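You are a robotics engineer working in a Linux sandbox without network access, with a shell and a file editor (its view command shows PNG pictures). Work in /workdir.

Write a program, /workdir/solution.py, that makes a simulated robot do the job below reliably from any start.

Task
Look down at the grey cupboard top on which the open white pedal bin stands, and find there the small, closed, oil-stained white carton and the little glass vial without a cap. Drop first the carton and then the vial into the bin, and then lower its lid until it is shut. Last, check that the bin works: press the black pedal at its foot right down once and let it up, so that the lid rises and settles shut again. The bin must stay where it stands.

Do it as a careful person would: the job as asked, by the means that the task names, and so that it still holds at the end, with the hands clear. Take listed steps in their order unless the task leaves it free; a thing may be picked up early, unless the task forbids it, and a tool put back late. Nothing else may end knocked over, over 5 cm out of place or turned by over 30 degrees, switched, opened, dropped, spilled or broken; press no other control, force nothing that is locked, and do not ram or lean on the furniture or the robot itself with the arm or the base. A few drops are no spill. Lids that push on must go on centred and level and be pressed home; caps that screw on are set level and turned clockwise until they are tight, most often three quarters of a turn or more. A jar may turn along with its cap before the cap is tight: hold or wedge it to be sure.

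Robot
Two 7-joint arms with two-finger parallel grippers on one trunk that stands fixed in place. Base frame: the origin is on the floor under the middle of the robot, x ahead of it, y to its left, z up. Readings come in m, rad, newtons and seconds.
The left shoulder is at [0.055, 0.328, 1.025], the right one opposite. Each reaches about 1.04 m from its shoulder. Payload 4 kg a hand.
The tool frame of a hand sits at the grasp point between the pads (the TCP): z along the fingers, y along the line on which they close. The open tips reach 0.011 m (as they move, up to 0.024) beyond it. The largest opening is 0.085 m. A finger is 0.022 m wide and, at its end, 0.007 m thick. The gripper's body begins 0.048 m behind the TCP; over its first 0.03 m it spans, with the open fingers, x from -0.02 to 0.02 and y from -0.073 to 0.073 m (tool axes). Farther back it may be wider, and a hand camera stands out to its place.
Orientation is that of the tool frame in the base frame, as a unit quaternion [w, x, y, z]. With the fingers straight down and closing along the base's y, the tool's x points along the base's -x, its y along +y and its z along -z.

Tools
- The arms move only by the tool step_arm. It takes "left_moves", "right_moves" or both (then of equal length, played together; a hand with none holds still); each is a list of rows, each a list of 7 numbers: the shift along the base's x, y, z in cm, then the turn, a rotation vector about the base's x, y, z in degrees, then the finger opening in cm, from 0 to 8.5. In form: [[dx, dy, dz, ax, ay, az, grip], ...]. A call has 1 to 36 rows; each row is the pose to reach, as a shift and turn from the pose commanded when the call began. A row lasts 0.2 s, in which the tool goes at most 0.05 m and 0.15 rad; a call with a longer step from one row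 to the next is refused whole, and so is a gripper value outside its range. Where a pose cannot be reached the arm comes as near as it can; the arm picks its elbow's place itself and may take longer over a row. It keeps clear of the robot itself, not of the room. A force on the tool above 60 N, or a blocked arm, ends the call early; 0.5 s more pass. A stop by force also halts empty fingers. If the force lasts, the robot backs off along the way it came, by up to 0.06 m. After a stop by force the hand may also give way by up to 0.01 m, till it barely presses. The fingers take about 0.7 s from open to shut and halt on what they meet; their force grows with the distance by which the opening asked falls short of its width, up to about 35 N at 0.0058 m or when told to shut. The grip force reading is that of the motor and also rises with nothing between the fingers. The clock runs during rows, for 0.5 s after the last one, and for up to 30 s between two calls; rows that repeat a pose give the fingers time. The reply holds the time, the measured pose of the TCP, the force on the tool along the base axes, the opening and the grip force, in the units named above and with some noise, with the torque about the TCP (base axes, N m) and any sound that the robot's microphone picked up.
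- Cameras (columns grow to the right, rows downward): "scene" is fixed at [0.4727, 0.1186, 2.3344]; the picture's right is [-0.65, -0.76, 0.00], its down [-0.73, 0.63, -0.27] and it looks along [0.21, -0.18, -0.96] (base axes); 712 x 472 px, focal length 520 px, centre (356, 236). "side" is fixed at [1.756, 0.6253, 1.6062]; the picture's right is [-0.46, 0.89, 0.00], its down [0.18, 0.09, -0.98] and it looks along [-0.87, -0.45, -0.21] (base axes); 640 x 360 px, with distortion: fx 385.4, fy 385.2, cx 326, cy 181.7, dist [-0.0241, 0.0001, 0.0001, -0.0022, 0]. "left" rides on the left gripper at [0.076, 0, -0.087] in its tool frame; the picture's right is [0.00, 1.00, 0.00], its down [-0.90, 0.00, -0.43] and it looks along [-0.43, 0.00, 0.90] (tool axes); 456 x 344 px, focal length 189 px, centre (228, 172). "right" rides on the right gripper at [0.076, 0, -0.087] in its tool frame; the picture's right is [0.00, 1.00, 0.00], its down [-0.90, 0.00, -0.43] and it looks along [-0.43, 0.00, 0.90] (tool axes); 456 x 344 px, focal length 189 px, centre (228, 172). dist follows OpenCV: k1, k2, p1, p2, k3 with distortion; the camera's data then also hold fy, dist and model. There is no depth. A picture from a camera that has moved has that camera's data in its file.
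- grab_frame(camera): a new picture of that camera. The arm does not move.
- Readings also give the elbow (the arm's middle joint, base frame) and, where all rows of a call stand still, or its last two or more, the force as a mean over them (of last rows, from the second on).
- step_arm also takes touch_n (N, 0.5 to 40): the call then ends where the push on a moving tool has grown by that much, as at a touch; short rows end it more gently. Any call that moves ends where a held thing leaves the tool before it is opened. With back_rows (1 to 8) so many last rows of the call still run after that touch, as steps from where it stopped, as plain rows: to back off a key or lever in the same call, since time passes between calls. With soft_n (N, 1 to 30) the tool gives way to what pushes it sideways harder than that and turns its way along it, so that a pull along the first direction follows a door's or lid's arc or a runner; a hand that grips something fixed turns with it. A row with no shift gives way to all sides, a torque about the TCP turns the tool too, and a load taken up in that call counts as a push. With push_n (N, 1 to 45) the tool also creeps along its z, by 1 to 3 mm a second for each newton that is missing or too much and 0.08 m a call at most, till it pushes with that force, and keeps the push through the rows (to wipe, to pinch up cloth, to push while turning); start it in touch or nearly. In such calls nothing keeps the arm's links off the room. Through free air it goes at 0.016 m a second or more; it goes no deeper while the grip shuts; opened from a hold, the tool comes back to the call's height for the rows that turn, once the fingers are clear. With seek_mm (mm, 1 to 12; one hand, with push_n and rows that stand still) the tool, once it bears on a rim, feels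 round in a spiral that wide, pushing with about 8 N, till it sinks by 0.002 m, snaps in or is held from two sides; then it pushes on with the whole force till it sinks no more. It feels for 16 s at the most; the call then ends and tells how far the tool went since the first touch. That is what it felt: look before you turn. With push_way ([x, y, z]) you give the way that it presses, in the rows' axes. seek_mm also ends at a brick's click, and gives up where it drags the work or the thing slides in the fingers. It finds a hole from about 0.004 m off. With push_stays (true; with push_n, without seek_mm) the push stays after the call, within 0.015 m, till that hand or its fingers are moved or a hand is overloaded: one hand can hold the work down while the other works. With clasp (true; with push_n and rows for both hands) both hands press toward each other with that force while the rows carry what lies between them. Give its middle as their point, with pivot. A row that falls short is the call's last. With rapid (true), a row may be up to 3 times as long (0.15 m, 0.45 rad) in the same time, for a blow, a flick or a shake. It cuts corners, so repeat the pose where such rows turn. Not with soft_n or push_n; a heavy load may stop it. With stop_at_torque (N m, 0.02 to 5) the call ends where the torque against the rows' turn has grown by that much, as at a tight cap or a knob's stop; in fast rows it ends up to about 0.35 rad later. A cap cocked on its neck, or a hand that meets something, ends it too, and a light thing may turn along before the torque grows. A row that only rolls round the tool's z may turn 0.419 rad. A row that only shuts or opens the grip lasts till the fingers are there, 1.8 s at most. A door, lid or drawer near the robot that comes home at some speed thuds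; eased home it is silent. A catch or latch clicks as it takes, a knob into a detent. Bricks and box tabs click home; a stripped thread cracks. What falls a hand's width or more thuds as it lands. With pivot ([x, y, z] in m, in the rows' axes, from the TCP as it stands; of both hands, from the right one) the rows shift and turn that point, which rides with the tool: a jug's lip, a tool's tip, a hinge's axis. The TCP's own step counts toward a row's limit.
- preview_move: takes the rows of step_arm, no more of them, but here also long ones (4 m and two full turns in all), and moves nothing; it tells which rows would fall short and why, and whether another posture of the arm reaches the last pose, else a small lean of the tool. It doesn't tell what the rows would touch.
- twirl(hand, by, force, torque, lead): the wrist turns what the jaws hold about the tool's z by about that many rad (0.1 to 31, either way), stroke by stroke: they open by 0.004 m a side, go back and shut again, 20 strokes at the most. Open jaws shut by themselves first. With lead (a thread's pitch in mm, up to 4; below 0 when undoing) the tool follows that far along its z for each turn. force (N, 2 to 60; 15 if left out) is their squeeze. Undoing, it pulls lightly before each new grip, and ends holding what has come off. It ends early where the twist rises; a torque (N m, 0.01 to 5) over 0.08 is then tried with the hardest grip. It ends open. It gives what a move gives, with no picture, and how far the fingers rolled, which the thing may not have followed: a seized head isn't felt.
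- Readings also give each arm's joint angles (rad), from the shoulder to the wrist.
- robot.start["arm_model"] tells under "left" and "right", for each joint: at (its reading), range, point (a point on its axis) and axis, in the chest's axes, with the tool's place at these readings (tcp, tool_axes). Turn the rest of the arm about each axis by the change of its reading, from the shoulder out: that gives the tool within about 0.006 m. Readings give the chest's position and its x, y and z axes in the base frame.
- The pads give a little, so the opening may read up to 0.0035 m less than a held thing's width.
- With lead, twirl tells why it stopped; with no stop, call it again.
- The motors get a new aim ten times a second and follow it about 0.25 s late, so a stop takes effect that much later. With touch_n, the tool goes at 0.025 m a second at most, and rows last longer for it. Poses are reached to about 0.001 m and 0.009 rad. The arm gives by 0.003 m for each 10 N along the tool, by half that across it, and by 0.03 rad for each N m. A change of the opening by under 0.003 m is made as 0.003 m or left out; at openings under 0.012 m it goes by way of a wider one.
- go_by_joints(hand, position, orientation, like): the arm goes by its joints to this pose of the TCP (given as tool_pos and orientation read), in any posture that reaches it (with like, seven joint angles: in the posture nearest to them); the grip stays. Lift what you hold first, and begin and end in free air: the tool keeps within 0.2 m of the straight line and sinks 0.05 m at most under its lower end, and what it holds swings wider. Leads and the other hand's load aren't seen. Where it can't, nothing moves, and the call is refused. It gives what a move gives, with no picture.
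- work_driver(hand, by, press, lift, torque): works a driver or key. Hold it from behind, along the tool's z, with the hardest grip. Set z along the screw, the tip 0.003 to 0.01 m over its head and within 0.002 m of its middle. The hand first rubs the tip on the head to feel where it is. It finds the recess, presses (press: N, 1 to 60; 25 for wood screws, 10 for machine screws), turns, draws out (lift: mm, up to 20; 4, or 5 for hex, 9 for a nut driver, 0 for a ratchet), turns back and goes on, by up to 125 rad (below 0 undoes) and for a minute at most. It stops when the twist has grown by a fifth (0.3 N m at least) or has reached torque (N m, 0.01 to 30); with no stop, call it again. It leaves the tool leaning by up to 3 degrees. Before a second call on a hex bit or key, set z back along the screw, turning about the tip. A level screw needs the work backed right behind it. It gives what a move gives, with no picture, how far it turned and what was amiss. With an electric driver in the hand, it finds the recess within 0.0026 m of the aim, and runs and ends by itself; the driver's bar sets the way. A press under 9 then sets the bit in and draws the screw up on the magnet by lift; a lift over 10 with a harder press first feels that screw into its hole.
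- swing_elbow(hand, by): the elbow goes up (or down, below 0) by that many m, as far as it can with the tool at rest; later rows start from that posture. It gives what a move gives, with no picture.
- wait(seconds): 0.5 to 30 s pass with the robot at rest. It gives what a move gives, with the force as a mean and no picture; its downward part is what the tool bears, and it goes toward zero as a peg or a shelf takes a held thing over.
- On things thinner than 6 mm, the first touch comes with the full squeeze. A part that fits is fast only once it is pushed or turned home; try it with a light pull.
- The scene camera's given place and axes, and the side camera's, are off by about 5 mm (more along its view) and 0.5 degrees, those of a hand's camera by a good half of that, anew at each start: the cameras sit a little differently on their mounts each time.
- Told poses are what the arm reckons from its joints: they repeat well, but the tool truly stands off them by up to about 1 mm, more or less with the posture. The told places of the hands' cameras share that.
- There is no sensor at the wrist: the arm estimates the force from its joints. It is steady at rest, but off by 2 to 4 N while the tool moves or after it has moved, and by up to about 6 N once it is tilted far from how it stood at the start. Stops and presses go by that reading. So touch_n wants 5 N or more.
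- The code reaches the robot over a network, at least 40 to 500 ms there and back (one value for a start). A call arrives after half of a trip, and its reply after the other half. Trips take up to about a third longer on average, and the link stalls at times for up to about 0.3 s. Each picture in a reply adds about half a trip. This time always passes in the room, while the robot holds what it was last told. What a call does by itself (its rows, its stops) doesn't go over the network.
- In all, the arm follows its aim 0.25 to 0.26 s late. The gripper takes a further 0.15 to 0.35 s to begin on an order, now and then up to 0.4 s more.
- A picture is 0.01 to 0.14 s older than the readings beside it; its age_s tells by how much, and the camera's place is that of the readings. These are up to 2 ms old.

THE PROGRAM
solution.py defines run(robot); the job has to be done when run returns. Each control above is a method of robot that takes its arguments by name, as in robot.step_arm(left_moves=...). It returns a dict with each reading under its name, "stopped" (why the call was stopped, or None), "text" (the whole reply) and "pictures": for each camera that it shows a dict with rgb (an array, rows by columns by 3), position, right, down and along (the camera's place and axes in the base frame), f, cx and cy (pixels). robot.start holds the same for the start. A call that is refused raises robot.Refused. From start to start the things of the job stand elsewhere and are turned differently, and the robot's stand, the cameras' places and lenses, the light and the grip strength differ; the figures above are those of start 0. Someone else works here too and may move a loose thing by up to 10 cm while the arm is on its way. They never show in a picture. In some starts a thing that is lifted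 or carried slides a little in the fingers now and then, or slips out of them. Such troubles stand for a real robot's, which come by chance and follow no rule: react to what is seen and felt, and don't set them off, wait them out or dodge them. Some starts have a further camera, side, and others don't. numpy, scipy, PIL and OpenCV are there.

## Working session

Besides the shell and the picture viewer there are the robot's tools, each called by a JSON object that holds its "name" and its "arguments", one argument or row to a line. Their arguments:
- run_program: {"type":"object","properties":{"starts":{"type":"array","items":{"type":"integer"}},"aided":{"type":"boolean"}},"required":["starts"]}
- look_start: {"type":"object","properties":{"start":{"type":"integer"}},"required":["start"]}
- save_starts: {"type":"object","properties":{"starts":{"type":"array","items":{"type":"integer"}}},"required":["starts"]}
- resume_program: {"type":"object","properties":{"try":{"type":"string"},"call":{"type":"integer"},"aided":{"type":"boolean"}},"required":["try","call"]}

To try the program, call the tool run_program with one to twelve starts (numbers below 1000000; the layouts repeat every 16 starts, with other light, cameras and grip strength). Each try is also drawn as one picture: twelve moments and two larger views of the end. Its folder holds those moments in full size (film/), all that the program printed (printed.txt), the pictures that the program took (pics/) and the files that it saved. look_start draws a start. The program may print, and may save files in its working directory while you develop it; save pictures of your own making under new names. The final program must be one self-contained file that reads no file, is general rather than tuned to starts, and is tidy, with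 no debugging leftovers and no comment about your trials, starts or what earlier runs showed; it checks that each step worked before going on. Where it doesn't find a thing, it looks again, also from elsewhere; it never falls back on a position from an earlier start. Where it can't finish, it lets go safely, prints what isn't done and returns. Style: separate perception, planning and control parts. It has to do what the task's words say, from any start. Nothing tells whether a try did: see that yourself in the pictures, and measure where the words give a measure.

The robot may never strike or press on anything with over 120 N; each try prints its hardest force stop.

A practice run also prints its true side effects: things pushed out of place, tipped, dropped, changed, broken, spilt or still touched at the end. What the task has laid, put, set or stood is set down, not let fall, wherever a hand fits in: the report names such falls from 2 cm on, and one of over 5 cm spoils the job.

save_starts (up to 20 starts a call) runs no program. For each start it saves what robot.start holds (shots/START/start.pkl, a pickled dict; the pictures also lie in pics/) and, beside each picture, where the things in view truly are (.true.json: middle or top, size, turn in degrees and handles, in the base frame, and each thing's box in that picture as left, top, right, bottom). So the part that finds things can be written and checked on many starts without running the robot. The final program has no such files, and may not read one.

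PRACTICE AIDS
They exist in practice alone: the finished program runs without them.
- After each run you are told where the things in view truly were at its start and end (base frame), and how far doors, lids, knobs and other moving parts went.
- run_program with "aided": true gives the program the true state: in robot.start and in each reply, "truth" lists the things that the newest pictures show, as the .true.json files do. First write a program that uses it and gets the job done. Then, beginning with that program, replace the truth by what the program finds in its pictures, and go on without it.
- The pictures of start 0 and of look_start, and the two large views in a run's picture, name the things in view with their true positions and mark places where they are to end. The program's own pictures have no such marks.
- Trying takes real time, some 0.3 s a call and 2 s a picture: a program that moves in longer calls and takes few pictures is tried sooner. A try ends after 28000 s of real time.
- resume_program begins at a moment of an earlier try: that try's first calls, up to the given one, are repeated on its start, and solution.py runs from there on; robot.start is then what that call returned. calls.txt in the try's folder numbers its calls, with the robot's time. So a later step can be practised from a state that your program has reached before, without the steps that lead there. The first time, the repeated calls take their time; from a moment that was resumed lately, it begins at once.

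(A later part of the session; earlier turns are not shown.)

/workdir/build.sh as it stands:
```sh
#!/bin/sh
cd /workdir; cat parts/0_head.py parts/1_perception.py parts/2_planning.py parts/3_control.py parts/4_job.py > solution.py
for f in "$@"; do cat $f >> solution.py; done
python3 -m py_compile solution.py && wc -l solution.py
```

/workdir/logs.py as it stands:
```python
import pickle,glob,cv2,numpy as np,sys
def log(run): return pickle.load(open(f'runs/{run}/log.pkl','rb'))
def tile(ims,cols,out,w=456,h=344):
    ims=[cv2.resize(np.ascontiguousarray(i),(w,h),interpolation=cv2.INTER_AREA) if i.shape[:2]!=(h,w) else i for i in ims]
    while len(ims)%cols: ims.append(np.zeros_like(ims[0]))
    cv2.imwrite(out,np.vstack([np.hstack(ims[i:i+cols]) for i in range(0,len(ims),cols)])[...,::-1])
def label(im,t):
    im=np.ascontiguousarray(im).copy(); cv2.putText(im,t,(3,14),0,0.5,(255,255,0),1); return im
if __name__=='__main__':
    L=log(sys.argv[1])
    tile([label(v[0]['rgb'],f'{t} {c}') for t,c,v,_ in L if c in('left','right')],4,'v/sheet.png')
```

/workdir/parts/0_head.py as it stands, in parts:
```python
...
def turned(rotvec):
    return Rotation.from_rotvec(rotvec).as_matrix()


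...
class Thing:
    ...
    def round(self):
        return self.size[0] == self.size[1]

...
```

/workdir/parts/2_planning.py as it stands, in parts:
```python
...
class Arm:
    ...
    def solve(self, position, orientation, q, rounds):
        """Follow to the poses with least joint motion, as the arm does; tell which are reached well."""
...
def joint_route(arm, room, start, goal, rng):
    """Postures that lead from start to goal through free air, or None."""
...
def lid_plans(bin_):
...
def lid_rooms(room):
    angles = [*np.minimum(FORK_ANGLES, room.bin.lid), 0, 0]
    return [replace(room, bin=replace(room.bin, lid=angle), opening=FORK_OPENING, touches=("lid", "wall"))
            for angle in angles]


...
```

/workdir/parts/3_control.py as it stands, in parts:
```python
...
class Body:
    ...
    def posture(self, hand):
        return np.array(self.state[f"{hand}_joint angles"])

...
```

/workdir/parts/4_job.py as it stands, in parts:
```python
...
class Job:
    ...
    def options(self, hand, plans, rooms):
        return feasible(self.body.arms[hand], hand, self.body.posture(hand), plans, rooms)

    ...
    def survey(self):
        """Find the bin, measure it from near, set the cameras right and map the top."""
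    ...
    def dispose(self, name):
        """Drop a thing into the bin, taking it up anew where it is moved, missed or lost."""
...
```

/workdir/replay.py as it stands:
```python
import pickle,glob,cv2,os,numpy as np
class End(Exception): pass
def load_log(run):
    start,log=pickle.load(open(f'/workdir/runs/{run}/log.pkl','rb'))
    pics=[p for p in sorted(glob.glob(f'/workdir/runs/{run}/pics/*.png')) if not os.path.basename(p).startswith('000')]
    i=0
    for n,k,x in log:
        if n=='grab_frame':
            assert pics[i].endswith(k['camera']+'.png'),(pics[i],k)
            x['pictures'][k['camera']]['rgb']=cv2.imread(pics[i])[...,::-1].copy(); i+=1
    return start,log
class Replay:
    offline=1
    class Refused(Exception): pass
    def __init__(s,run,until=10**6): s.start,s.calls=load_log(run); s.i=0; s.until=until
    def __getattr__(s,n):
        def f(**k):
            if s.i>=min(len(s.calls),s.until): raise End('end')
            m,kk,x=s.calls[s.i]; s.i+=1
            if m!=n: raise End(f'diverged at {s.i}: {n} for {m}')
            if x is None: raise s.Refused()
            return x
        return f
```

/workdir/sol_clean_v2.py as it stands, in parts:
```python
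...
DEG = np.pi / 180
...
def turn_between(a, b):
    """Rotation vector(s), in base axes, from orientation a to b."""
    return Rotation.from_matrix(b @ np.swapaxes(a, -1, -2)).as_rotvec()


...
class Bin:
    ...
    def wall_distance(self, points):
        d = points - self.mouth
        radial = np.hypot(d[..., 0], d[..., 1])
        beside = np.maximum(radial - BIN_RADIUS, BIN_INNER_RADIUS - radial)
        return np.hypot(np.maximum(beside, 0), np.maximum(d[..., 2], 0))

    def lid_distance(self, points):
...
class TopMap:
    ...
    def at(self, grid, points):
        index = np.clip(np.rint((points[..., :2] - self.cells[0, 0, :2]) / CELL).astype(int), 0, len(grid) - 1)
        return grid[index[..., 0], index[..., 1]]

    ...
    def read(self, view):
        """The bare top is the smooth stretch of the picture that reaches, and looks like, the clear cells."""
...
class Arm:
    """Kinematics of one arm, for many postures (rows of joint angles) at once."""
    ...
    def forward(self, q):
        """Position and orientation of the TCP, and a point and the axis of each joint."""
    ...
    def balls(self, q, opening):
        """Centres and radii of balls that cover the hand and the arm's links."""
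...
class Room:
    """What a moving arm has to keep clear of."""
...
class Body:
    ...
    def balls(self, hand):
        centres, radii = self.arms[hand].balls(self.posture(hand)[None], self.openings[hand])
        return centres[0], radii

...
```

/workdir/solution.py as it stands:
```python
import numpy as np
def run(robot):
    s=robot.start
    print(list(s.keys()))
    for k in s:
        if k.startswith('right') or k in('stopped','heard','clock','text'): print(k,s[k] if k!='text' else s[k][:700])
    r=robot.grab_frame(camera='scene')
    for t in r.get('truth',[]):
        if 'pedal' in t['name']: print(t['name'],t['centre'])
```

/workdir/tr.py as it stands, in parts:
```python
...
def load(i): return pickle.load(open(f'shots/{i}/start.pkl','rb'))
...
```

```bash
cd /workdir; cp sol_clean_v2.py solution.py; cat > t33.py <<'E'
exec(open('rp.py').read())
st=pickle.load(open('shots/0/start.pkl','rb'))
arm=Arm(st['arm_model']['right'],np.array(st['chest position']))
print(arm.low,arm.high)
a=np.array([1.794, 2.1, 2.555, 1.871, 1.553, -0.644, -1.857]); b=np.array([1.613, 0.454, 0.567, 1.691, 1.56, 1.232, -0.953])
B=Bin(np.array([0.635,0.08,0.86]),135*DEG,0.0)
room=Room(B,None,(np.array([[0,2.,2]]),np.array([0.1])))
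q=a+np.linspace(0,1,21)[:,None]*(b-a)
c,r=arm.balls(q,0.085); at,rot,pts,_=arm.forward(q)
for i in range(len(q)): print(i,at[i],rot[i][:,2],pts[i,3],'wall %.3f lid %.3f'%((B.wall_distance(c[i])-r).min(),(B.lid_distance(c[i])-r).min()),(B.lid_distance(c[i])-r).argmin())
E
python3 t33.py; ls runs/032_start210/film runs/032_start210
```

```text
[-3.054 -2.199 -3.054  0.035 -3.054 -2.042 -3.054] [3.054 2.199 3.054 2.531 3.054 2.042 3.054]
0 [0.436 0.158 1.187] [0.911 0.165 0.379] [-0.003  0.026  0.809] wall 0.060 lid 0.069 3
1 [0.468 0.137 1.201] [0.92  0.116 0.375] [-0.004  0.042  0.839] wall 0.023 lid 0.045 1
2 [0.498 0.115 1.211] [0.928 0.07  0.366] [-0.004  0.056  0.871] wall -0.007 lid 0.033 1
3 [0.526 0.094 1.216] [0.935 0.028 0.354] [-0.003  0.068  0.903] wall -0.017 lid 0.022 4
4 [0.551 0.074 1.216] [ 0.941 -0.009  0.338] [-0.001  0.077  0.936] wall -0.021 lid 0.004 12
5 [0.572 0.056 1.214] [ 0.947 -0.043  0.319] [0.001 0.083 0.97 ] wall -0.021 lid -0.008 14
6 [0.591 0.04  1.209] [ 0.952 -0.072  0.299] [0.003 0.087 1.004] wall -0.026 lid -0.011 12
7 [0.606 0.027 1.201] [ 0.956 -0.098  0.277] [0.006 0.087 1.039] wall -0.036 lid -0.011 12
8 [0.617 0.017 1.193] [ 0.96  -0.119  0.255] [0.01  0.085 1.073] wall -0.041 lid -0.019 10
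9 [0.625 0.01  1.185] [ 0.963 -0.136  0.232] [0.014 0.08  1.107] wall -0.041 lid -0.021 8
10 [0.63  0.007 1.177] [ 0.966 -0.15   0.21 ] [0.018 0.072 1.141] wall -0.041 lid -0.021 8
11 [0.631 0.006 1.171] [ 0.969 -0.16   0.188] [0.022 0.062 1.174] wall -0.041 lid -0.021 8
12 [0.629 0.008 1.168] [ 0.971 -0.168  0.167] [0.027 0.049 1.205] wall -0.041 lid -0.021 8
13 [0.624 0.012 1.167] [ 0.974 -0.174  0.148] [0.031 0.033 1.236] wall -0.041 lid -0.021 8
14 [0.615 0.017 1.17 ] [ 0.975 -0.178  0.13 ] [0.036 0.014 1.266] wall -0.041 lid -0.021 8
15 [0.604 0.022 1.176] [ 0.977 -0.18   0.114] [ 0.04  -0.007  1.293] wall -0.034 lid -0.021 8
16 [0.591 0.028 1.187] [ 0.978 -0.182  0.1  ] [ 0.045 -0.03   1.319] wall -0.026 lid -0.014 21
17 [0.575 0.032 1.202] [ 0.979 -0.183  0.087] [ 0.049 -0.055  1.343] wall -0.018 lid -0.010 14
18 [0.557 0.034 1.22 ] [ 0.98  -0.184  0.076] [ 0.052 -0.083  1.365] wall -0.021 lid 0.001 18
19 [0.537 0.033 1.242] [ 0.981 -0.185  0.065] [ 0.056 -0.112  1.385] wall -0.017 lid -0.000 5
20 [0.515 0.029 1.268] [ 0.981 -0.187  0.056] [ 0.058 -0.142  1.402] wall 0.007 lid -0.008 5
runs/032_start210:
calls.txt
film
film.png
pics
printed.txt
solution.py

runs/032_start210/film:
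00_320s.png
01_320s.png
02_320s.png
03_335s.png
04_335s.png
05_335s.png
06_335s.png
07_335s.png
08_335s.png
09_335s.png
10_335s.png
11_335s.png
```

```bash
cd /workdir; ./build.sh tail.py; cat > t34.py <<'E'
import pickle,glob,numpy as np
np.set_printoptions(precision=2,suppress=True,linewidth=200)
rows=[]
for f in sorted(glob.glob('runs/*/log.pkl')):
    try: st,log=pickle.load(open(f,'rb'))
    except Exception as e: continue
    idx=[i for i,(n,k,x) in enumerate(log) if n=='step_arm' and x and abs((k.get('left_moves') or k.get('right_moves'))[0][6]-7.0)<1e-6]
    if not idx or int(f[5:8])<13: continue
    h='left' if 'left_moves' in log[idx[0]][1] else 'right'
    a,b=log[idx[0]][2],log[idx[-1]][2]
    rows.append((int(f.split('start')[1].split('/')[0])%16,f[5:-8],h[0],np.array(a[h+'_joint angles']),np.array(b[h+'_joint angles']),np.array(b[h+'_elbow'])))
for r in sorted(rows,key=lambda r:r[0]): print(*r)
E
python3 t34.py
```

```text
1643 solution.py
1 014_start33 r [-0.84  0.83  0.39  0.68 -1.89  1.88  1.4 ] [ 0.83  0.46 -0.22  2.12  1.69  1.86 -0.97] [ 0.19 -0.2   1.4 ]
3 014_start35 r [-0.51  0.31 -0.04  0.99 -1.06  1.44  1.12] [ 1.3   0.74  0.06  1.86  1.86  1.8  -1.02] [ 0.14 -0.06  1.34]
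9 014_start25 r [-0.04  0.2   0.47  1.13 -1.16  1.43  1.14] [ 1.14  0.65 -0.15  2.13  2.18  1.84 -1.2 ] [ 0.17 -0.1   1.36]
```

{"name": "run_program", "arguments": {
  "starts": [205,210],
  "aided": true
}}

```text
start 205: the program ran to its end; ended at 239 s after 78 calls; force stops 0; side effects: none; picture: runs/035_start205/film.png
truly, at the start (base frame, m): oil-stained carton middle [0.661, 0.691, 0.88], turned -97.0 degrees; capless vial middle [0.674, -0.048, 0.877], turned -162.0 degrees; pedal bin lid middle [0.815, 0.175, 1.334], turned to 94.0 degrees (shut 0.0, open 94.0); pedal middle [0.604, 0.386, 0.899], turned to -0.0 degrees (shut 0.0, open 6.0); spray bottle trigger middle [0.52, -0.628, 1.045], turned to -0.0 degrees (shut 0.0, open 20.0); sponge middle [0.52, -0.518, 0.836]; spray bottle middle [0.52, -0.665, 0.955], turned -90.0 degrees
truly, at the end (base frame, m): oil-stained carton middle [0.715, 0.294, 0.904], turned -58.0 degrees; bin top [0.71, 0.28, 0.884], turned -135.0 degrees; capless vial middle [0.731, 0.371, 0.891], turned 152.0 degrees; pedal bin lid middle [0.815, 0.175, 1.334], turned to 94.0 degrees (shut 0.0, open 94.0); pedal middle [0.604, 0.386, 0.899], turned to -0.0 degrees (shut 0.0, open 6.0); spray bottle trigger middle [0.52, -0.628, 1.045], turned to -0.0 degrees (shut 0.0, open 20.0)
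truly, parts that move: pedal bin lid turns from 0 (shut) to 94 (open) degrees: 94 at the start, 94 to 94 on the way, 94 at the end; pedal turns from 0 (shut) to 6 (open) degrees: -0 at the start, -0 to -0 on the way, -0 at the end; spray bottle trigger turns from 0 (shut) to 20 (open) degrees: -0 at the start, -0 to -0 on the way, -0 at the end; carton lid turns from 0 (shut) to 165 (open) degrees: -0 at the start, -0 to -0 on the way, -0 at the end; sample box lid turns from 0 (shut) to 115 (open) degrees: -0 at the start, -0 to -0 on the way, -0 at the end
bin 0.712 0.280 0.860 135.7; #28 carton 0.663 0.692 172 0.73(6); #32 c l 2.6 o74 t36 l0; near 0.79 0.84 ; grip 18N; [49 thud, thud] #58 vial 0.677 -0.049 0 0.72(6); #61 v l 1.6 o52 t24 l0; near 0.80 0.83 ; grip 36N; [72 thud] Stopped, as there is no free way to the lid. Not done: lower its lid, check its pedal, clear the hands.

start 210: the program ran to its end; ended at 349 s after 126 calls; force stops 0; side effects: none; picture: runs/035_start210/film.png
truly, at the start (base frame, m): oil-stained carton middle [0.585, 0.474, 0.88], turned 59.0 degrees; bin top [0.635, 0.08, 0.884], turned -135.0 degrees; capless vial middle [0.595, -0.211, 0.877], turned -83.0 degrees; pedal bin lid middle [0.74, -0.025, 1.334], turned to 94.0 degrees (shut 0.0, open 94.0); pedal middle [0.529, 0.186, 0.899], turned to -0.0 degrees (shut 0.0, open 6.0); carton lid middle [0.585, 0.474, 0.902], turned to -0.0 degrees (shut 0.0, open 165.0); pedal bin middle [0.635, 0.08, 1.032], turned -135.0 degrees
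truly, at the end (base frame, m): oil-stained carton middle [0.682, 0.096, 0.904], turned 46.0 degrees; bin top [0.635, 0.08, 0.884], turned -135.0 degrees; capless vial middle [0.714, 0.025, 0.891], turned -136.0 degrees; pedal bin lid middle [0.634, 0.081, 1.223], turned to -0.0 degrees (shut 0.0, open 94.0); pedal middle [0.529, 0.186, 0.899], turned to -0.0 degrees (shut 0.0, open 6.0); spray bottle trigger middle [0.52, -0.828, 1.045], turned to -0.0 degrees (shut 0.0, open 20.0)
truly, parts that move: pedal bin lid turns from 0 (shut) to 94 (open) degrees: 94 at the start, -0 to 94 on the way, -0 at the end; pedal turns from 0 (shut) to 6 (open) degrees: -0 at the start, -0 to 6.5 on the way, -0 at the end; carton lid turns from 0 (shut) to 165 (open) degrees: -0 at the start, -0 to 0.2 on the way, -0 at the end; spray bottle trigger turns from 0 (shut) to 20 (open) degrees: -0 at the start, -0 to -0 on the way, -0 at the end; sample box lid turns from 0 (shut) to 115 (open) degrees: -0 at the start, -0 to -0 on the way, -0 at the end
bin 0.636 0.079 0.859 134.5; #28 carton 0.583 0.475 150 0.69(6); #31 c l 0.6 o74 t0 l0; GONE 0.16 ; #36 carton 0.582 0.475 149 0.65(2); #39 c l 0.6 o74 t0 l0; near 0.69 0.70 ; grip 21N; [56 thud] #65 vial 0.592 -0.209 0 0.78(6); #68 v l 1.8 o52 t24 l0; near 0.81 0.83 ; grip 41N; [79 thud] unseen; #90 l r 2.4; #108 p l 1.7; [111 click] [119 thud] The job is done.
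```

```bash
cd /workdir; cat > t35.py <<'E'
exec(open('rp.py').read())
import time
R=Replay('035_start205'); job=Job(R)
job.survey(); job.dispose('carton'); job.dispose('vial')
print(R.i,job.bin,job.at_work)
pickle.dump((job.bin,job.top,job.parked,job.at_work,job.body.state),open('j205.pkl','wb'))
for h in HANDS:
    room=job.room(h); t=time.time()
    ps=job.options(h,lid_plans(job.bin),lid_rooms(room))
    print(h,len(ps),[round(p.cost,1) for p in ps[:12]],time.time()-t)
    for p in ps[:12]:
        r=joint_route(job.body.arms[h],room,job.body.posture(h),p.first,job.rng)
        print(p.first,p.last,r and len(r))
E
python3 t35.py; tail -8 runs/035_start205/calls.txt
```

```text
77 Bin(foot=array([0.712, 0.28 , 0.86 ]), heading=np.float64(2.368954367752174), lid=1.6406094968746698) left
left 0 [] 4.505566120147705
right 0 [] 2.2925331592559814
71 210.9 s step_arm
72 212.7 s step_arm
73 213.8 s step_arm
74 215.4 s wait
75 218.8 s go_by_joints
76 220.6 s step_arm
77 220.6 s grab_frame
78 239.3 s go_by_joints
```

```bash
cd /workdir; cat > t36.py <<'E'
exec(open('rp.py').read())
import time,collections
R=Replay('035_start205'); job=Job(R)
job.bin,job.top,job.parked,job.at_work,job.body.state=pickle.load(open('j205.pkl','rb'))
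_f=follow
def follow(arm,q,paths,rooms,load=None):
    print('  start',len(q))
    out=[]
    for n in range(1,len(rooms)+1):
        qq,c=_f(arm,q,[p[:n+1] for p in paths],rooms[:n]); out.append(int(np.isfinite(c).sum()))
        if not out[-1]: break
        last=qq[np.isfinite(c)]
    print('  alive',out)
    if out[0]: print(last[:8])
    return _f(arm,q,paths,rooms,load)
for h in HANDS:
    room=job.room(h); print(h)
    ps=job.options(h,lid_plans(job.bin),lid_rooms(room)); print(len(ps))
E
python3 t36.py
```

```text
left
  start 1164
  alive [1164, 1164, 1164, 1162, 1159, 1138, 1059, 765, 416, 226, 173, 126, 91, 54, 4, 0]
[[-0.926  0.643 -1.395  2.424 -0.338 -1.544 -0.766]
 [-0.937  0.754 -1.501  2.424 -0.339 -1.599 -0.628]
 [-0.933  0.686 -1.438  2.424 -0.34  -1.566 -0.711]
 [-0.936  0.735 -1.485  2.424 -0.34  -1.59  -0.651]]
0
right
0
```

```bash
cd /workdir; cat > t37.py <<'E'
exec(open('rp.py').read())
import glob
for f in sorted(glob.glob('runs/*/log.pkl')):
    if int(f[5:8])<13: continue
    st,log=pickle.load(open(f,'rb'))
    idx=[i for i,(n,k,x) in enumerate(log) if n=='step_arm' and x and 5.9<(k.get('left_moves') or k.get('right_moves'))[0][6]<7.1 and (k.get('left_moves') or k.get('right_moves'))[0][6]%1<1e-6]
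    if len(idx)<5: continue
    h='left' if 'left_moves' in log[idx[0]][1] else 'right'
    arm=Arm(st['arm_model'][h],np.array(st['chest position']))
    out=[]
    for i in idx[1:]:
        x0=log[i-1][2]; n,k,x=log[i]
        q=np.array([x0[h+'_joint angles']]); p0=np.array(x0[h+'_tool_pos']); w,a,b,c=x0[h+'_orientation']; R0=Rotation.from_quat([a,b,c,w]).as_matrix()
        for row in k[h+'_moves']:
            q,ok=arm.solve(p0+np.array(row[:3])/100,turned(np.array(row[3:6])*DEG)@R0,q,2)
        out.append('%.2f'%np.abs(q[0]-x[h+'_joint angles']).max())
    print(int(f.split('start')[1].split('/')[0])%16,f[5:-8],h[0],np.array(log[idx[0]][2][h+'_joint angles']).round(1),np.array(x[h+'_joint angles']).round(1),np.array(x[h+'_elbow']).round(2),*out)
E
python3 t37.py | sort -n
```

```text
1 014_start33 r [-0.8  0.8  0.4  0.7 -1.9  1.9  1.4] [ 0.8  0.5 -0.2  2.1  1.7  1.9 -1. ] [ 0.19 -0.2   1.4 ] 0.03 0.01 0.04 0.00 0.04
2 035_start210 r [-1.   0.6 -1.9  1.3  0.4  0.9  0.1] [ 1.   0.7 -0.6  1.8  2.2  1.8 -0.7] [ 0.21 -0.11  1.35] 0.02 0.01 0.01 0.01 0.06
3 014_start35 r [-0.5  0.3 -0.   1.  -1.1  1.4  1.1] [ 1.3  0.7  0.1  1.9  1.9  1.8 -1. ] [ 0.14 -0.06  1.34] 0.02 0.01 0.01 0.00 0.29
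9 014_start25 r [-0.   0.2  0.5  1.1 -1.2  1.4  1.1] [ 1.1  0.6 -0.2  2.1  2.2  1.8 -1.2] [ 0.17 -0.1   1.36] 0.03 0.03 0.01 0.01 0.01
```

```bash
cd /workdir; cat > solution.py <<'E'
def run(robot):
    s=robot.start
    print([s[k] for k in ('right_tool_pos','right_orientation','right_joint angles','right_elbow','stopped')])
E
```

```text
(no output)
```

{"name": "resume_program", "arguments": {
  "try": "030_start210",
  "call": 113
}}

```text
start 210: the program ran to its end; ended at 293 s after 0 calls; force stops 0; side effects: none; picture: runs/036_start210/film.png
truly, at the start (base frame, m): oil-stained carton middle [0.585, 0.474, 0.88], turned 59.0 degrees; bin top [0.635, 0.08, 0.884], turned -135.0 degrees; capless vial middle [0.595, -0.211, 0.877], turned -83.0 degrees; pedal bin lid middle [0.74, -0.025, 1.334], turned to 94.0 degrees (shut 0.0, open 94.0); pedal middle [0.529, 0.186, 0.899], turned to -0.0 degrees (shut 0.0, open 6.0); carton lid middle [0.585, 0.474, 0.902], turned to -0.0 degrees (shut 0.0, open 165.0); pedal bin middle [0.635, 0.08, 1.032], turned -135.0 degrees
truly, at the end (base frame, m): oil-stained carton middle [0.677, 0.066, 0.904], turned 66.0 degrees; bin top [0.635, 0.08, 0.884], turned -135.0 degrees; capless vial middle [0.696, 0.051, 0.934], turned -131.0 degrees; pedal bin lid middle [0.74, -0.025, 1.334], turned to 94.0 degrees (shut 0.0, open 94.0); pedal middle [0.529, 0.186, 0.899], turned to -0.0 degrees (shut 0.0, open 6.0)
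truly, parts that move: pedal bin lid turns from 0 (shut) to 94 (open) degrees: 94 at the start, 94 to 94 on the way, 94 at the end; pedal turns from 0 (shut) to 6 (open) degrees: -0 at the start, -0 to -0 on the way, -0 at the end; carton lid turns from 0 (shut) to 165 (open) degrees: -0 at the start, -0 to 0.1 on the way, -0 at the end; spray bottle trigger turns from 0 (shut) to 20 (open) degrees: -0 at the start, -0 to -0 on the way, -0 at the end; sample box lid turns from 0 (shut) to 115 (open) degrees: -0 at the start, -0 to -0 on the way, -0 at the end
[[0.5842, -0.1797, 1.332], [-0.296, 0.661, 0.25, 0.642], [0.164, 0.044, 0.414, 1.897, 1.347, -1.087, -1.222], [0.0821, -0.332, 1.4449], None]
```

{"name": "resume_program", "arguments": {
  "try": "030_start210",
  "call": 115
}}

```text
start 210: the program ran to its end; ended at 308 s after 0 calls; force stops 0; side effects: bin lid is still touched; picture: runs/037_start210/film.png
truly, at the start (base frame, m): oil-stained carton middle [0.585, 0.474, 0.88], turned 59.0 degrees; bin top [0.635, 0.08, 0.884], turned -135.0 degrees; capless vial middle [0.595, -0.211, 0.877], turned -83.0 degrees; pedal bin lid middle [0.74, -0.025, 1.334], turned to 94.0 degrees (shut 0.0, open 94.0); pedal middle [0.529, 0.186, 0.899], turned to -0.0 degrees (shut 0.0, open 6.0); carton lid middle [0.585, 0.474, 0.902], turned to -0.0 degrees (shut 0.0, open 165.0); pedal bin middle [0.635, 0.08, 1.032], turned -135.0 degrees
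truly, at the end (base frame, m): oil-stained carton middle [0.677, 0.067, 0.904], turned 66.0 degrees; bin top [0.635, 0.08, 0.884], turned -135.0 degrees; capless vial middle [0.696, 0.051, 0.934], turned -130.0 degrees; pedal bin lid middle [0.64, 0.075, 1.256], turned to 15.2 degrees (shut 0.0, open 94.0); pedal middle [0.529, 0.186, 0.899], turned to -0.0 degrees (shut 0.0, open 6.0); pedal bin middle [0.635, 0.08, 1.032], turned -135.0 degrees; carton lid middle [0.677, 0.067, 0.926], turned to -0.0 degrees (shut 0.0, open 165.0)
truly, parts that move: pedal bin lid turns from 0 (shut) to 94 (open) degrees: 94 at the start, 15.2 to 94 on the way, 15.2 at the end; pedal turns from 0 (shut) to 6 (open) degrees: -0 at the start, -0 to -0 on the way, -0 at the end; carton lid turns from 0 (shut) to 165 (open) degrees: -0 at the start, -0 to -0 on the way, -0 at the end
[[0.5237, 0.1591, 1.3105], [0.448, 0.472, 0.415, 0.635], [1.763, 1.541, 2.337, 1.56, 1.735, -0.559, -1.904], [-0.0049, 0.086, 1.0328], None]
```

```bash
cd /workdir; cp sol_clean_v2.py solution.py; cat > t38.py <<'E'
exec(open('rp.py').read())
st,log=pickle.load(open('runs/035_start210/log.pkl','rb'))
arm=Arm(st['arm_model']['right'],np.array(st['chest position']))
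B=Bin(np.array([0.636,0.079,0.859]),134.7*DEG)
def Q(w,x,y,z): return Rotation.from_quat([x,y,z,w]).as_matrix()
p0,R0=np.array([0.5842, -0.1797, 1.332]),Q(-0.296, 0.661, 0.25, 0.642); p1,R1=np.array([0.4362, 0.1576, 1.1865]),Q(0.532, 0.358, 0.428, 0.637)
par=list(product((1, -1), (90, 65), (0, 25, -20), (0, 15, 30), (35, 55, 80), (12, 22), (1, -1)))
d=[np.linalg.norm(p.poses[0][0]-p0)+np.linalg.norm(turn_between(p.poses[0][1],R0))+np.linalg.norm(p.poses[-1][0]-p1)+np.linalg.norm(turn_between(p.poses[-1][1],R1)) for p in lid_plans(B)]
i=np.argmin(d); print(par[i],d[i]); P=lid_plans(B)[i].poses
for steps,rounds in ((1,2),(6,2)):
    q=np.array([[0.164, 0.044, 0.414, 1.897, 1.347, -1.087, -1.222]])
    for (a,Ra),(b,Rb) in zip(P,P[1:]):
        n=steps*int(1+max(np.linalg.norm(b-a)/0.04,np.linalg.norm(turn_between(Ra,Rb))/0.25))
        for s in np.arange(1,n+1)/n: q,ok=arm.solve(a+s*(b-a),turned(s*turn_between(Ra,Rb))@Ra,q,rounds)
        pts=arm.forward(q)[2][0]; print(q[0],ok,pts[3],pts[5])
    print()
E
python3 t38.py
```

```text
(1, 90, 0, 0, 35, 22, 1) 0.03442000377505374
[ 0.28   0.182  0.327  1.741  1.219 -0.893 -1.195] [ True] [ 0.137 -0.314  1.438] [ 0.432 -0.326  1.332]
[ 0.315  0.152  0.319  1.771  1.202 -0.853 -1.036] [ True] [ 0.124 -0.315  1.44 ] [ 0.42  -0.314  1.334]
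[ 0.366  0.107  0.303  1.787  1.211 -0.757 -0.91 ] [ True] [ 0.106 -0.319  1.443] [ 0.403 -0.296  1.344]
[ 0.475  0.027  0.245  1.752  1.316 -0.465 -0.901] [ True] [ 0.074 -0.329  1.445] [ 0.372 -0.253  1.38 ]
[ 0.586 -0.008  0.152  1.721  1.374 -0.149 -0.843] [ True] [ 0.061 -0.336  1.446] [ 0.341 -0.199  1.401]
[ 0.676  0.007  0.029  1.683  1.524  0.163 -0.875] [False] [ 0.066 -0.332  1.445] [ 0.311 -0.139  1.408]
[ 0.779  0.065 -0.067  1.655  1.664  0.481 -0.89 ] [ True] [ 0.083 -0.315  1.445] [ 0.284 -0.078  1.398]
[ 0.885  0.168 -0.134  1.607  1.75   0.777 -0.841] [ True] [ 0.108 -0.28   1.44 ] [ 0.264 -0.014  1.376]
[ 0.989  0.306 -0.155  1.55   1.849  1.033 -0.804] [ True] [ 0.134 -0.228  1.426] [0.251 0.05  1.339]
[ 1.095  0.46  -0.136  1.471  1.922  1.239 -0.762] [ True] [ 0.15  -0.167  1.402] [0.24  0.114 1.293]
[ 1.155  0.526 -0.114  1.525  2.013  1.338 -0.797] [ True] [ 0.15  -0.139  1.389] [0.223 0.13  1.245]
[ 1.177  0.584 -0.083  1.594  2.096  1.41  -0.851] [ True] [ 0.154 -0.118  1.376] [0.222 0.131 1.197]
[ 1.191  0.638 -0.054  1.645  2.159  1.471 -0.891] [ True] [ 0.158 -0.1    1.363] [0.224 0.129 1.158]
[ 1.199  0.697 -0.023  1.689  2.217  1.534 -0.927] [ True] [ 0.163 -0.081  1.348] [0.229 0.125 1.119]
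[ 1.2    0.729 -0.022  1.7    2.219  1.56  -0.962] [ True] [ 0.167 -0.071  1.339] [0.229 0.125 1.101]
[ 1.324  0.746 -0.076  1.844  2.102  1.757 -1.029] [ True] [ 0.135 -0.055  1.334] [0.146 0.111 1.067]

[ 0.282  0.182  0.329  1.741  1.218 -0.894 -1.195] [ True] [ 0.137 -0.314  1.438] [ 0.432 -0.326  1.332]
[ 0.317  0.152  0.32   1.771  1.202 -0.853 -1.036] [ True] [ 0.124 -0.315  1.44 ] [ 0.42  -0.314  1.334]
[ 0.366  0.107  0.302  1.787  1.211 -0.756 -0.91 ] [ True] [ 0.106 -0.319  1.443] [ 0.403 -0.296  1.344]
[ 0.466  0.028  0.236  1.751  1.319 -0.465 -0.903] [ True] [ 0.074 -0.329  1.445] [ 0.372 -0.253  1.38 ]
[ 0.57  -0.008  0.137  1.719  1.382 -0.15  -0.851] [ True] [ 0.061 -0.336  1.446] [ 0.341 -0.199  1.401]
[ 0.652  0.009  0.001  1.691  1.632  0.177 -0.983] [ True] [ 0.066 -0.332  1.445] [ 0.31  -0.138  1.405]
[ 0.76   0.067 -0.087  1.651  1.659  0.486 -0.882] [ True] [ 0.084 -0.315  1.445] [ 0.285 -0.077  1.398]
[ 0.878  0.169 -0.142  1.606  1.749  0.779 -0.839] [ True] [ 0.109 -0.28   1.44 ] [ 0.264 -0.014  1.376]
[ 0.993  0.306 -0.15   1.55   1.847  1.032 -0.803] [ True] [ 0.133 -0.228  1.426] [0.251 0.05  1.339]
[ 1.102  0.459 -0.126  1.471  1.919  1.235 -0.763] [ True] [ 0.149 -0.167  1.402] [0.24  0.114 1.293]
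[ 1.162  0.526 -0.103  1.525  2.01   1.334 -0.799] [ True] [ 0.149 -0.139  1.389] [0.223 0.13  1.245]
[ 1.183  0.584 -0.073  1.594  2.093  1.406 -0.853] [ True] [ 0.152 -0.118  1.376] [0.222 0.131 1.197]
[ 1.196  0.638 -0.045  1.645  2.157  1.468 -0.894] [ True] [ 0.157 -0.099  1.363] [0.224 0.129 1.158]
[ 1.205  0.696 -0.015  1.689  2.214  1.53  -0.93 ] [ True] [ 0.162 -0.08   1.348] [0.229 0.125 1.119]
[ 1.205  0.728 -0.014  1.701  2.216  1.556 -0.965] [ True] [ 0.165 -0.07   1.339] [0.229 0.125 1.101]
[ 1.331  0.745 -0.067  1.844  2.099  1.752 -1.032] [ True] [ 0.133 -0.054  1.334] [0.146 0.111 1.067]
```

```bash
cd /workdir; cat > t39.py <<'E'
exec(open('rp.py').read())
import glob
D=[]
for f in sorted(glob.glob('runs/*/log.pkl')):
    if int(f[5:8])<12: continue
    st,log=pickle.load(open(f,'rb'))
    arms={h:Arm(st['arm_model'][h],np.array(st['chest position'])) for h in HANDS}
    x0=st
    for i,(n,k,x) in enumerate(log):
        if x is None: continue
        if n=='step_arm' and not x['stopped'] and 'push_n' not in k:
            h='left' if 'left_moves' in k else 'right'; arm=arms[h]; rows=np.array(k[h+'_moves'])
            if np.abs(rows[-1,:3]).max()>5:
                q=np.array([x0[h+'_joint angles']]); p0=np.array(x0[h+'_tool_pos']); w,a,b,c=x0[h+'_orientation']; R0=Rotation.from_quat([a,b,c,w]).as_matrix(); Q=[q[0]]
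                for row in rows:
                    q,ok=arm.solve(p0+row[:3]/100,turned(row[3:6]*DEG)@R0,q,2); Q.append(q[0])
                Q=np.array(Q); qa=np.array(x[h+'_joint angles']); el=arm.forward(np.array([Q[-1],qa]))[2][:,3]
                D.append((np.linalg.norm(el[0]-el[1]),np.abs(Q[-1]-qa).max(),np.abs(Q[:,5]).min(),np.abs(Q[:,1]).min(),Q[:,3].min(),np.minimum(Q-arm.low,arm.high-Q)[:,[0,1,2,4,5,6]].min(),Q[:,3].max(),f[5:-8]+'#%d'%(i+1),Q[0],Q[-1],qa))
        x0=x
pickle.dump(D,open('D.pkl','wb'))
E
python3 t39.py; python3 - <<'E'
import pickle,numpy as np
np.set_printoptions(precision=2,suppress=True,linewidth=220)
D=pickle.load(open('/workdir/D.pkl','rb')); A=np.array([d[:7] for d in D]); print(len(A))
for name,c,edges in (('q6',2,[0,.1,.2,.3,.4,.5,.6,.7,.9,3]),('q2',3,[0,.05,.1,.2,.4,3]),('q4',4,[0,.5,.7,1,3]),('lim',5,[0,.1,.2,.3,.4,.6,4]),('q4max',6,[0,2,2.2,2.3,2.6])):
    print(name,' | '.join('%.2f n%d %s'%(a,m.sum(),np.percentile(100*A[m,0],[50,100]).round(0)) for a,b in zip(edges,edges[1:]) if (m:=(A[:,c]>=a)&(A[:,c]<b)).any()))
for d in sorted(D,key=lambda d:-d[0])[:10]: print(np.array(d[:7]),*d[7:])
E
```

```text
Traceback (most recent call last):
  File "/workdir/t39.py", line 14, in <module>
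    q=np.array([x0[h+'_joint angles']]); p0=np.array(x0[h+'_tool_pos']); w,a,b,c=x0[h+'_orientation']; R0=Rotation.from_quat([a,b,c,w]).as_matrix(); Q=[q[0]]
                ~~^^^^^^^^^^^^^^^^^^^
KeyError: 'left_joint angles'
Traceback (most recent call last):
  File "<stdin>", line 3, in <module>
FileNotFoundError: [Errno 2] No such file or directory: '/workdir/D.pkl'
```

```bash
cd /workdir; sed -i "s/        x0=x$/        if 'left_joint angles' in x: x0=x/" t39.py; cat >> t39.py <<'E'
np.set_printoptions(precision=2,suppress=True,linewidth=220)
A=np.array([d[:7] for d in D]); print(len(A))
for name,c,edges in (('q6',2,[0,.1,.2,.3,.4,.5,.6,.7,.9,3]),('q2',3,[0,.05,.1,.2,.4,3]),('q4',4,[0,.5,.7,1,3]),('lim',5,[0,.1,.2,.3,.4,.6,4]),('q4max',6,[0,2,2.2,2.3,2.6])):
    print(name,' | '.join('%.2f n%d %s'%(a,m.sum(),np.percentile(100*A[m,0],[50,100]).round(0)) for a,b in zip(edges,edges[1:]) if (m:=(A[:,c]>=a)&(A[:,c]<b)).any()))
for d in sorted(D,key=lambda d:-d[0])[:10]: print(np.array(d[:7]),*d[7:])
E
python3 t39.py
```

```text
1190
q6 0.00 n10 [0. 1.] | 0.10 n1 [0. 0.] | 0.20 n21 [0. 1.] | 0.30 n21 [0. 0.] | 0.40 n40 [0. 0.] | 0.50 n36 [0. 0.] | 0.60 n69 [0. 2.] | 0.70 n234 [0. 2.] | 0.90 n758 [0. 6.]
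q2 0.00 n53 [0. 2.] | 0.05 n21 [0. 0.] | 0.10 n52 [0. 2.] | 0.20 n285 [0. 2.] | 0.40 n779 [0. 6.]
q4 0.00 n16 [0. 0.] | 0.50 n95 [0. 1.] | 0.70 n346 [0. 1.] | 1.00 n733 [0. 6.]
lim 0.00 n1 [6. 6.] | 0.10 n5 [0. 1.] | 0.20 n10 [0. 0.] | 0.30 n29 [0. 0.] | 0.40 n201 [0. 1.] | 0.60 n944 [0. 2.]
q4max 0.00 n1180 [0. 6.] | 2.00 n9 [0. 1.] | 2.20 n1 [0. 0.]
[0.06 0.29 1.78 0.7  1.78 0.07 1.86] 014_start35#89 [ 0.97  0.7  -0.17  1.78  2.1   1.78 -0.89] [ 1.11  0.76 -0.23  1.86  1.96  1.97 -0.96] [ 1.3   0.74  0.06  1.86  1.86  1.8  -1.02]
[0.02 0.14 0.86 0.17 1.15 0.75 1.46] 023_start103#118 [-0.09  0.75 -0.91  1.15  0.66  1.29 -0.41] [-0.42  0.24 -1.18  1.29  0.33  0.89 -0.13] [-0.47  0.3  -1.32  1.28  0.46  0.92 -0.21]
[0.02 0.14 0.84 0.14 1.34 1.15 1.5 ] 029_start178#79 [-0.3   0.61 -0.8   1.42  0.57  0.9  -0.32] [-0.65  0.18 -1.24  1.34  0.12  0.87  0.08] [-0.71  0.24 -1.38  1.34  0.24  0.87 -0.01]
[0.02 0.25 0.86 0.04 1.23 0.75 1.52] 029_start162#81 [-0.01  0.63 -0.64  1.23  0.56  1.29 -1.15] [-0.51  0.17 -1.18  1.33  0.19  0.87 -0.04] [-0.33  0.12 -0.94  1.33  0.08  0.87  0.03]
[0.02 0.09 0.88 0.22 1.28 1.12 1.46] 023_start103#120 [-0.47  0.3  -1.32  1.28  0.46  0.92 -0.21] [-1.24  0.24 -1.87  1.46  0.23  0.88  0.  ] [-1.18  0.28 -1.87  1.45  0.32  0.9  -0.06]
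[0.02 0.09 0.69 0.21 1.33 1.13 1.53] 023_start96#142 [-0.3   0.72 -0.78  1.33  0.81  0.7  -0.5 ] [-1.24  0.21 -1.7   1.42  0.19  0.87  0.03] [-1.21  0.25 -1.73  1.42  0.28  0.88 -0.04]
[0.01 0.08 0.84 0.2  1.28 0.97 1.45] 029_start162#63 [-0.07  0.59 -0.62  1.28  0.71  1.07 -0.98] [-1.02  0.21 -1.46  1.37  0.    0.9   0.26] [-1.03  0.24 -1.53  1.37  0.09  0.89  0.21]
[0.01 0.06 1.64 0.71 1.65 0.19 1.8 ] 035_start210#96 [ 0.85  0.72 -0.62  1.65  2.29  1.64 -0.64] [ 0.97  0.71 -0.67  1.8   2.18  1.85 -0.71] [ 1.01  0.69 -0.61  1.8   2.15  1.81 -0.73]
[0.01 0.06 0.85 0.22 1.37 1.08 1.46] 029_start178#63 [-0.18  0.55 -0.75  1.37  0.65  0.96 -0.65] [-1.09  0.22 -1.56  1.39  0.05  0.89  0.22] [-1.08  0.24 -1.59  1.39  0.11  0.89  0.17]
[0.01 0.03 0.96 0.25 1.3  0.98 1.35] 023_start105#122 [-0.78  0.26 -1.31  1.3   0.79  1.06 -0.7 ] [-1.21  0.28 -1.5   1.35  0.64  0.96 -0.45] [-1.21  0.3  -1.53  1.34  0.67  0.98 -0.47]
```

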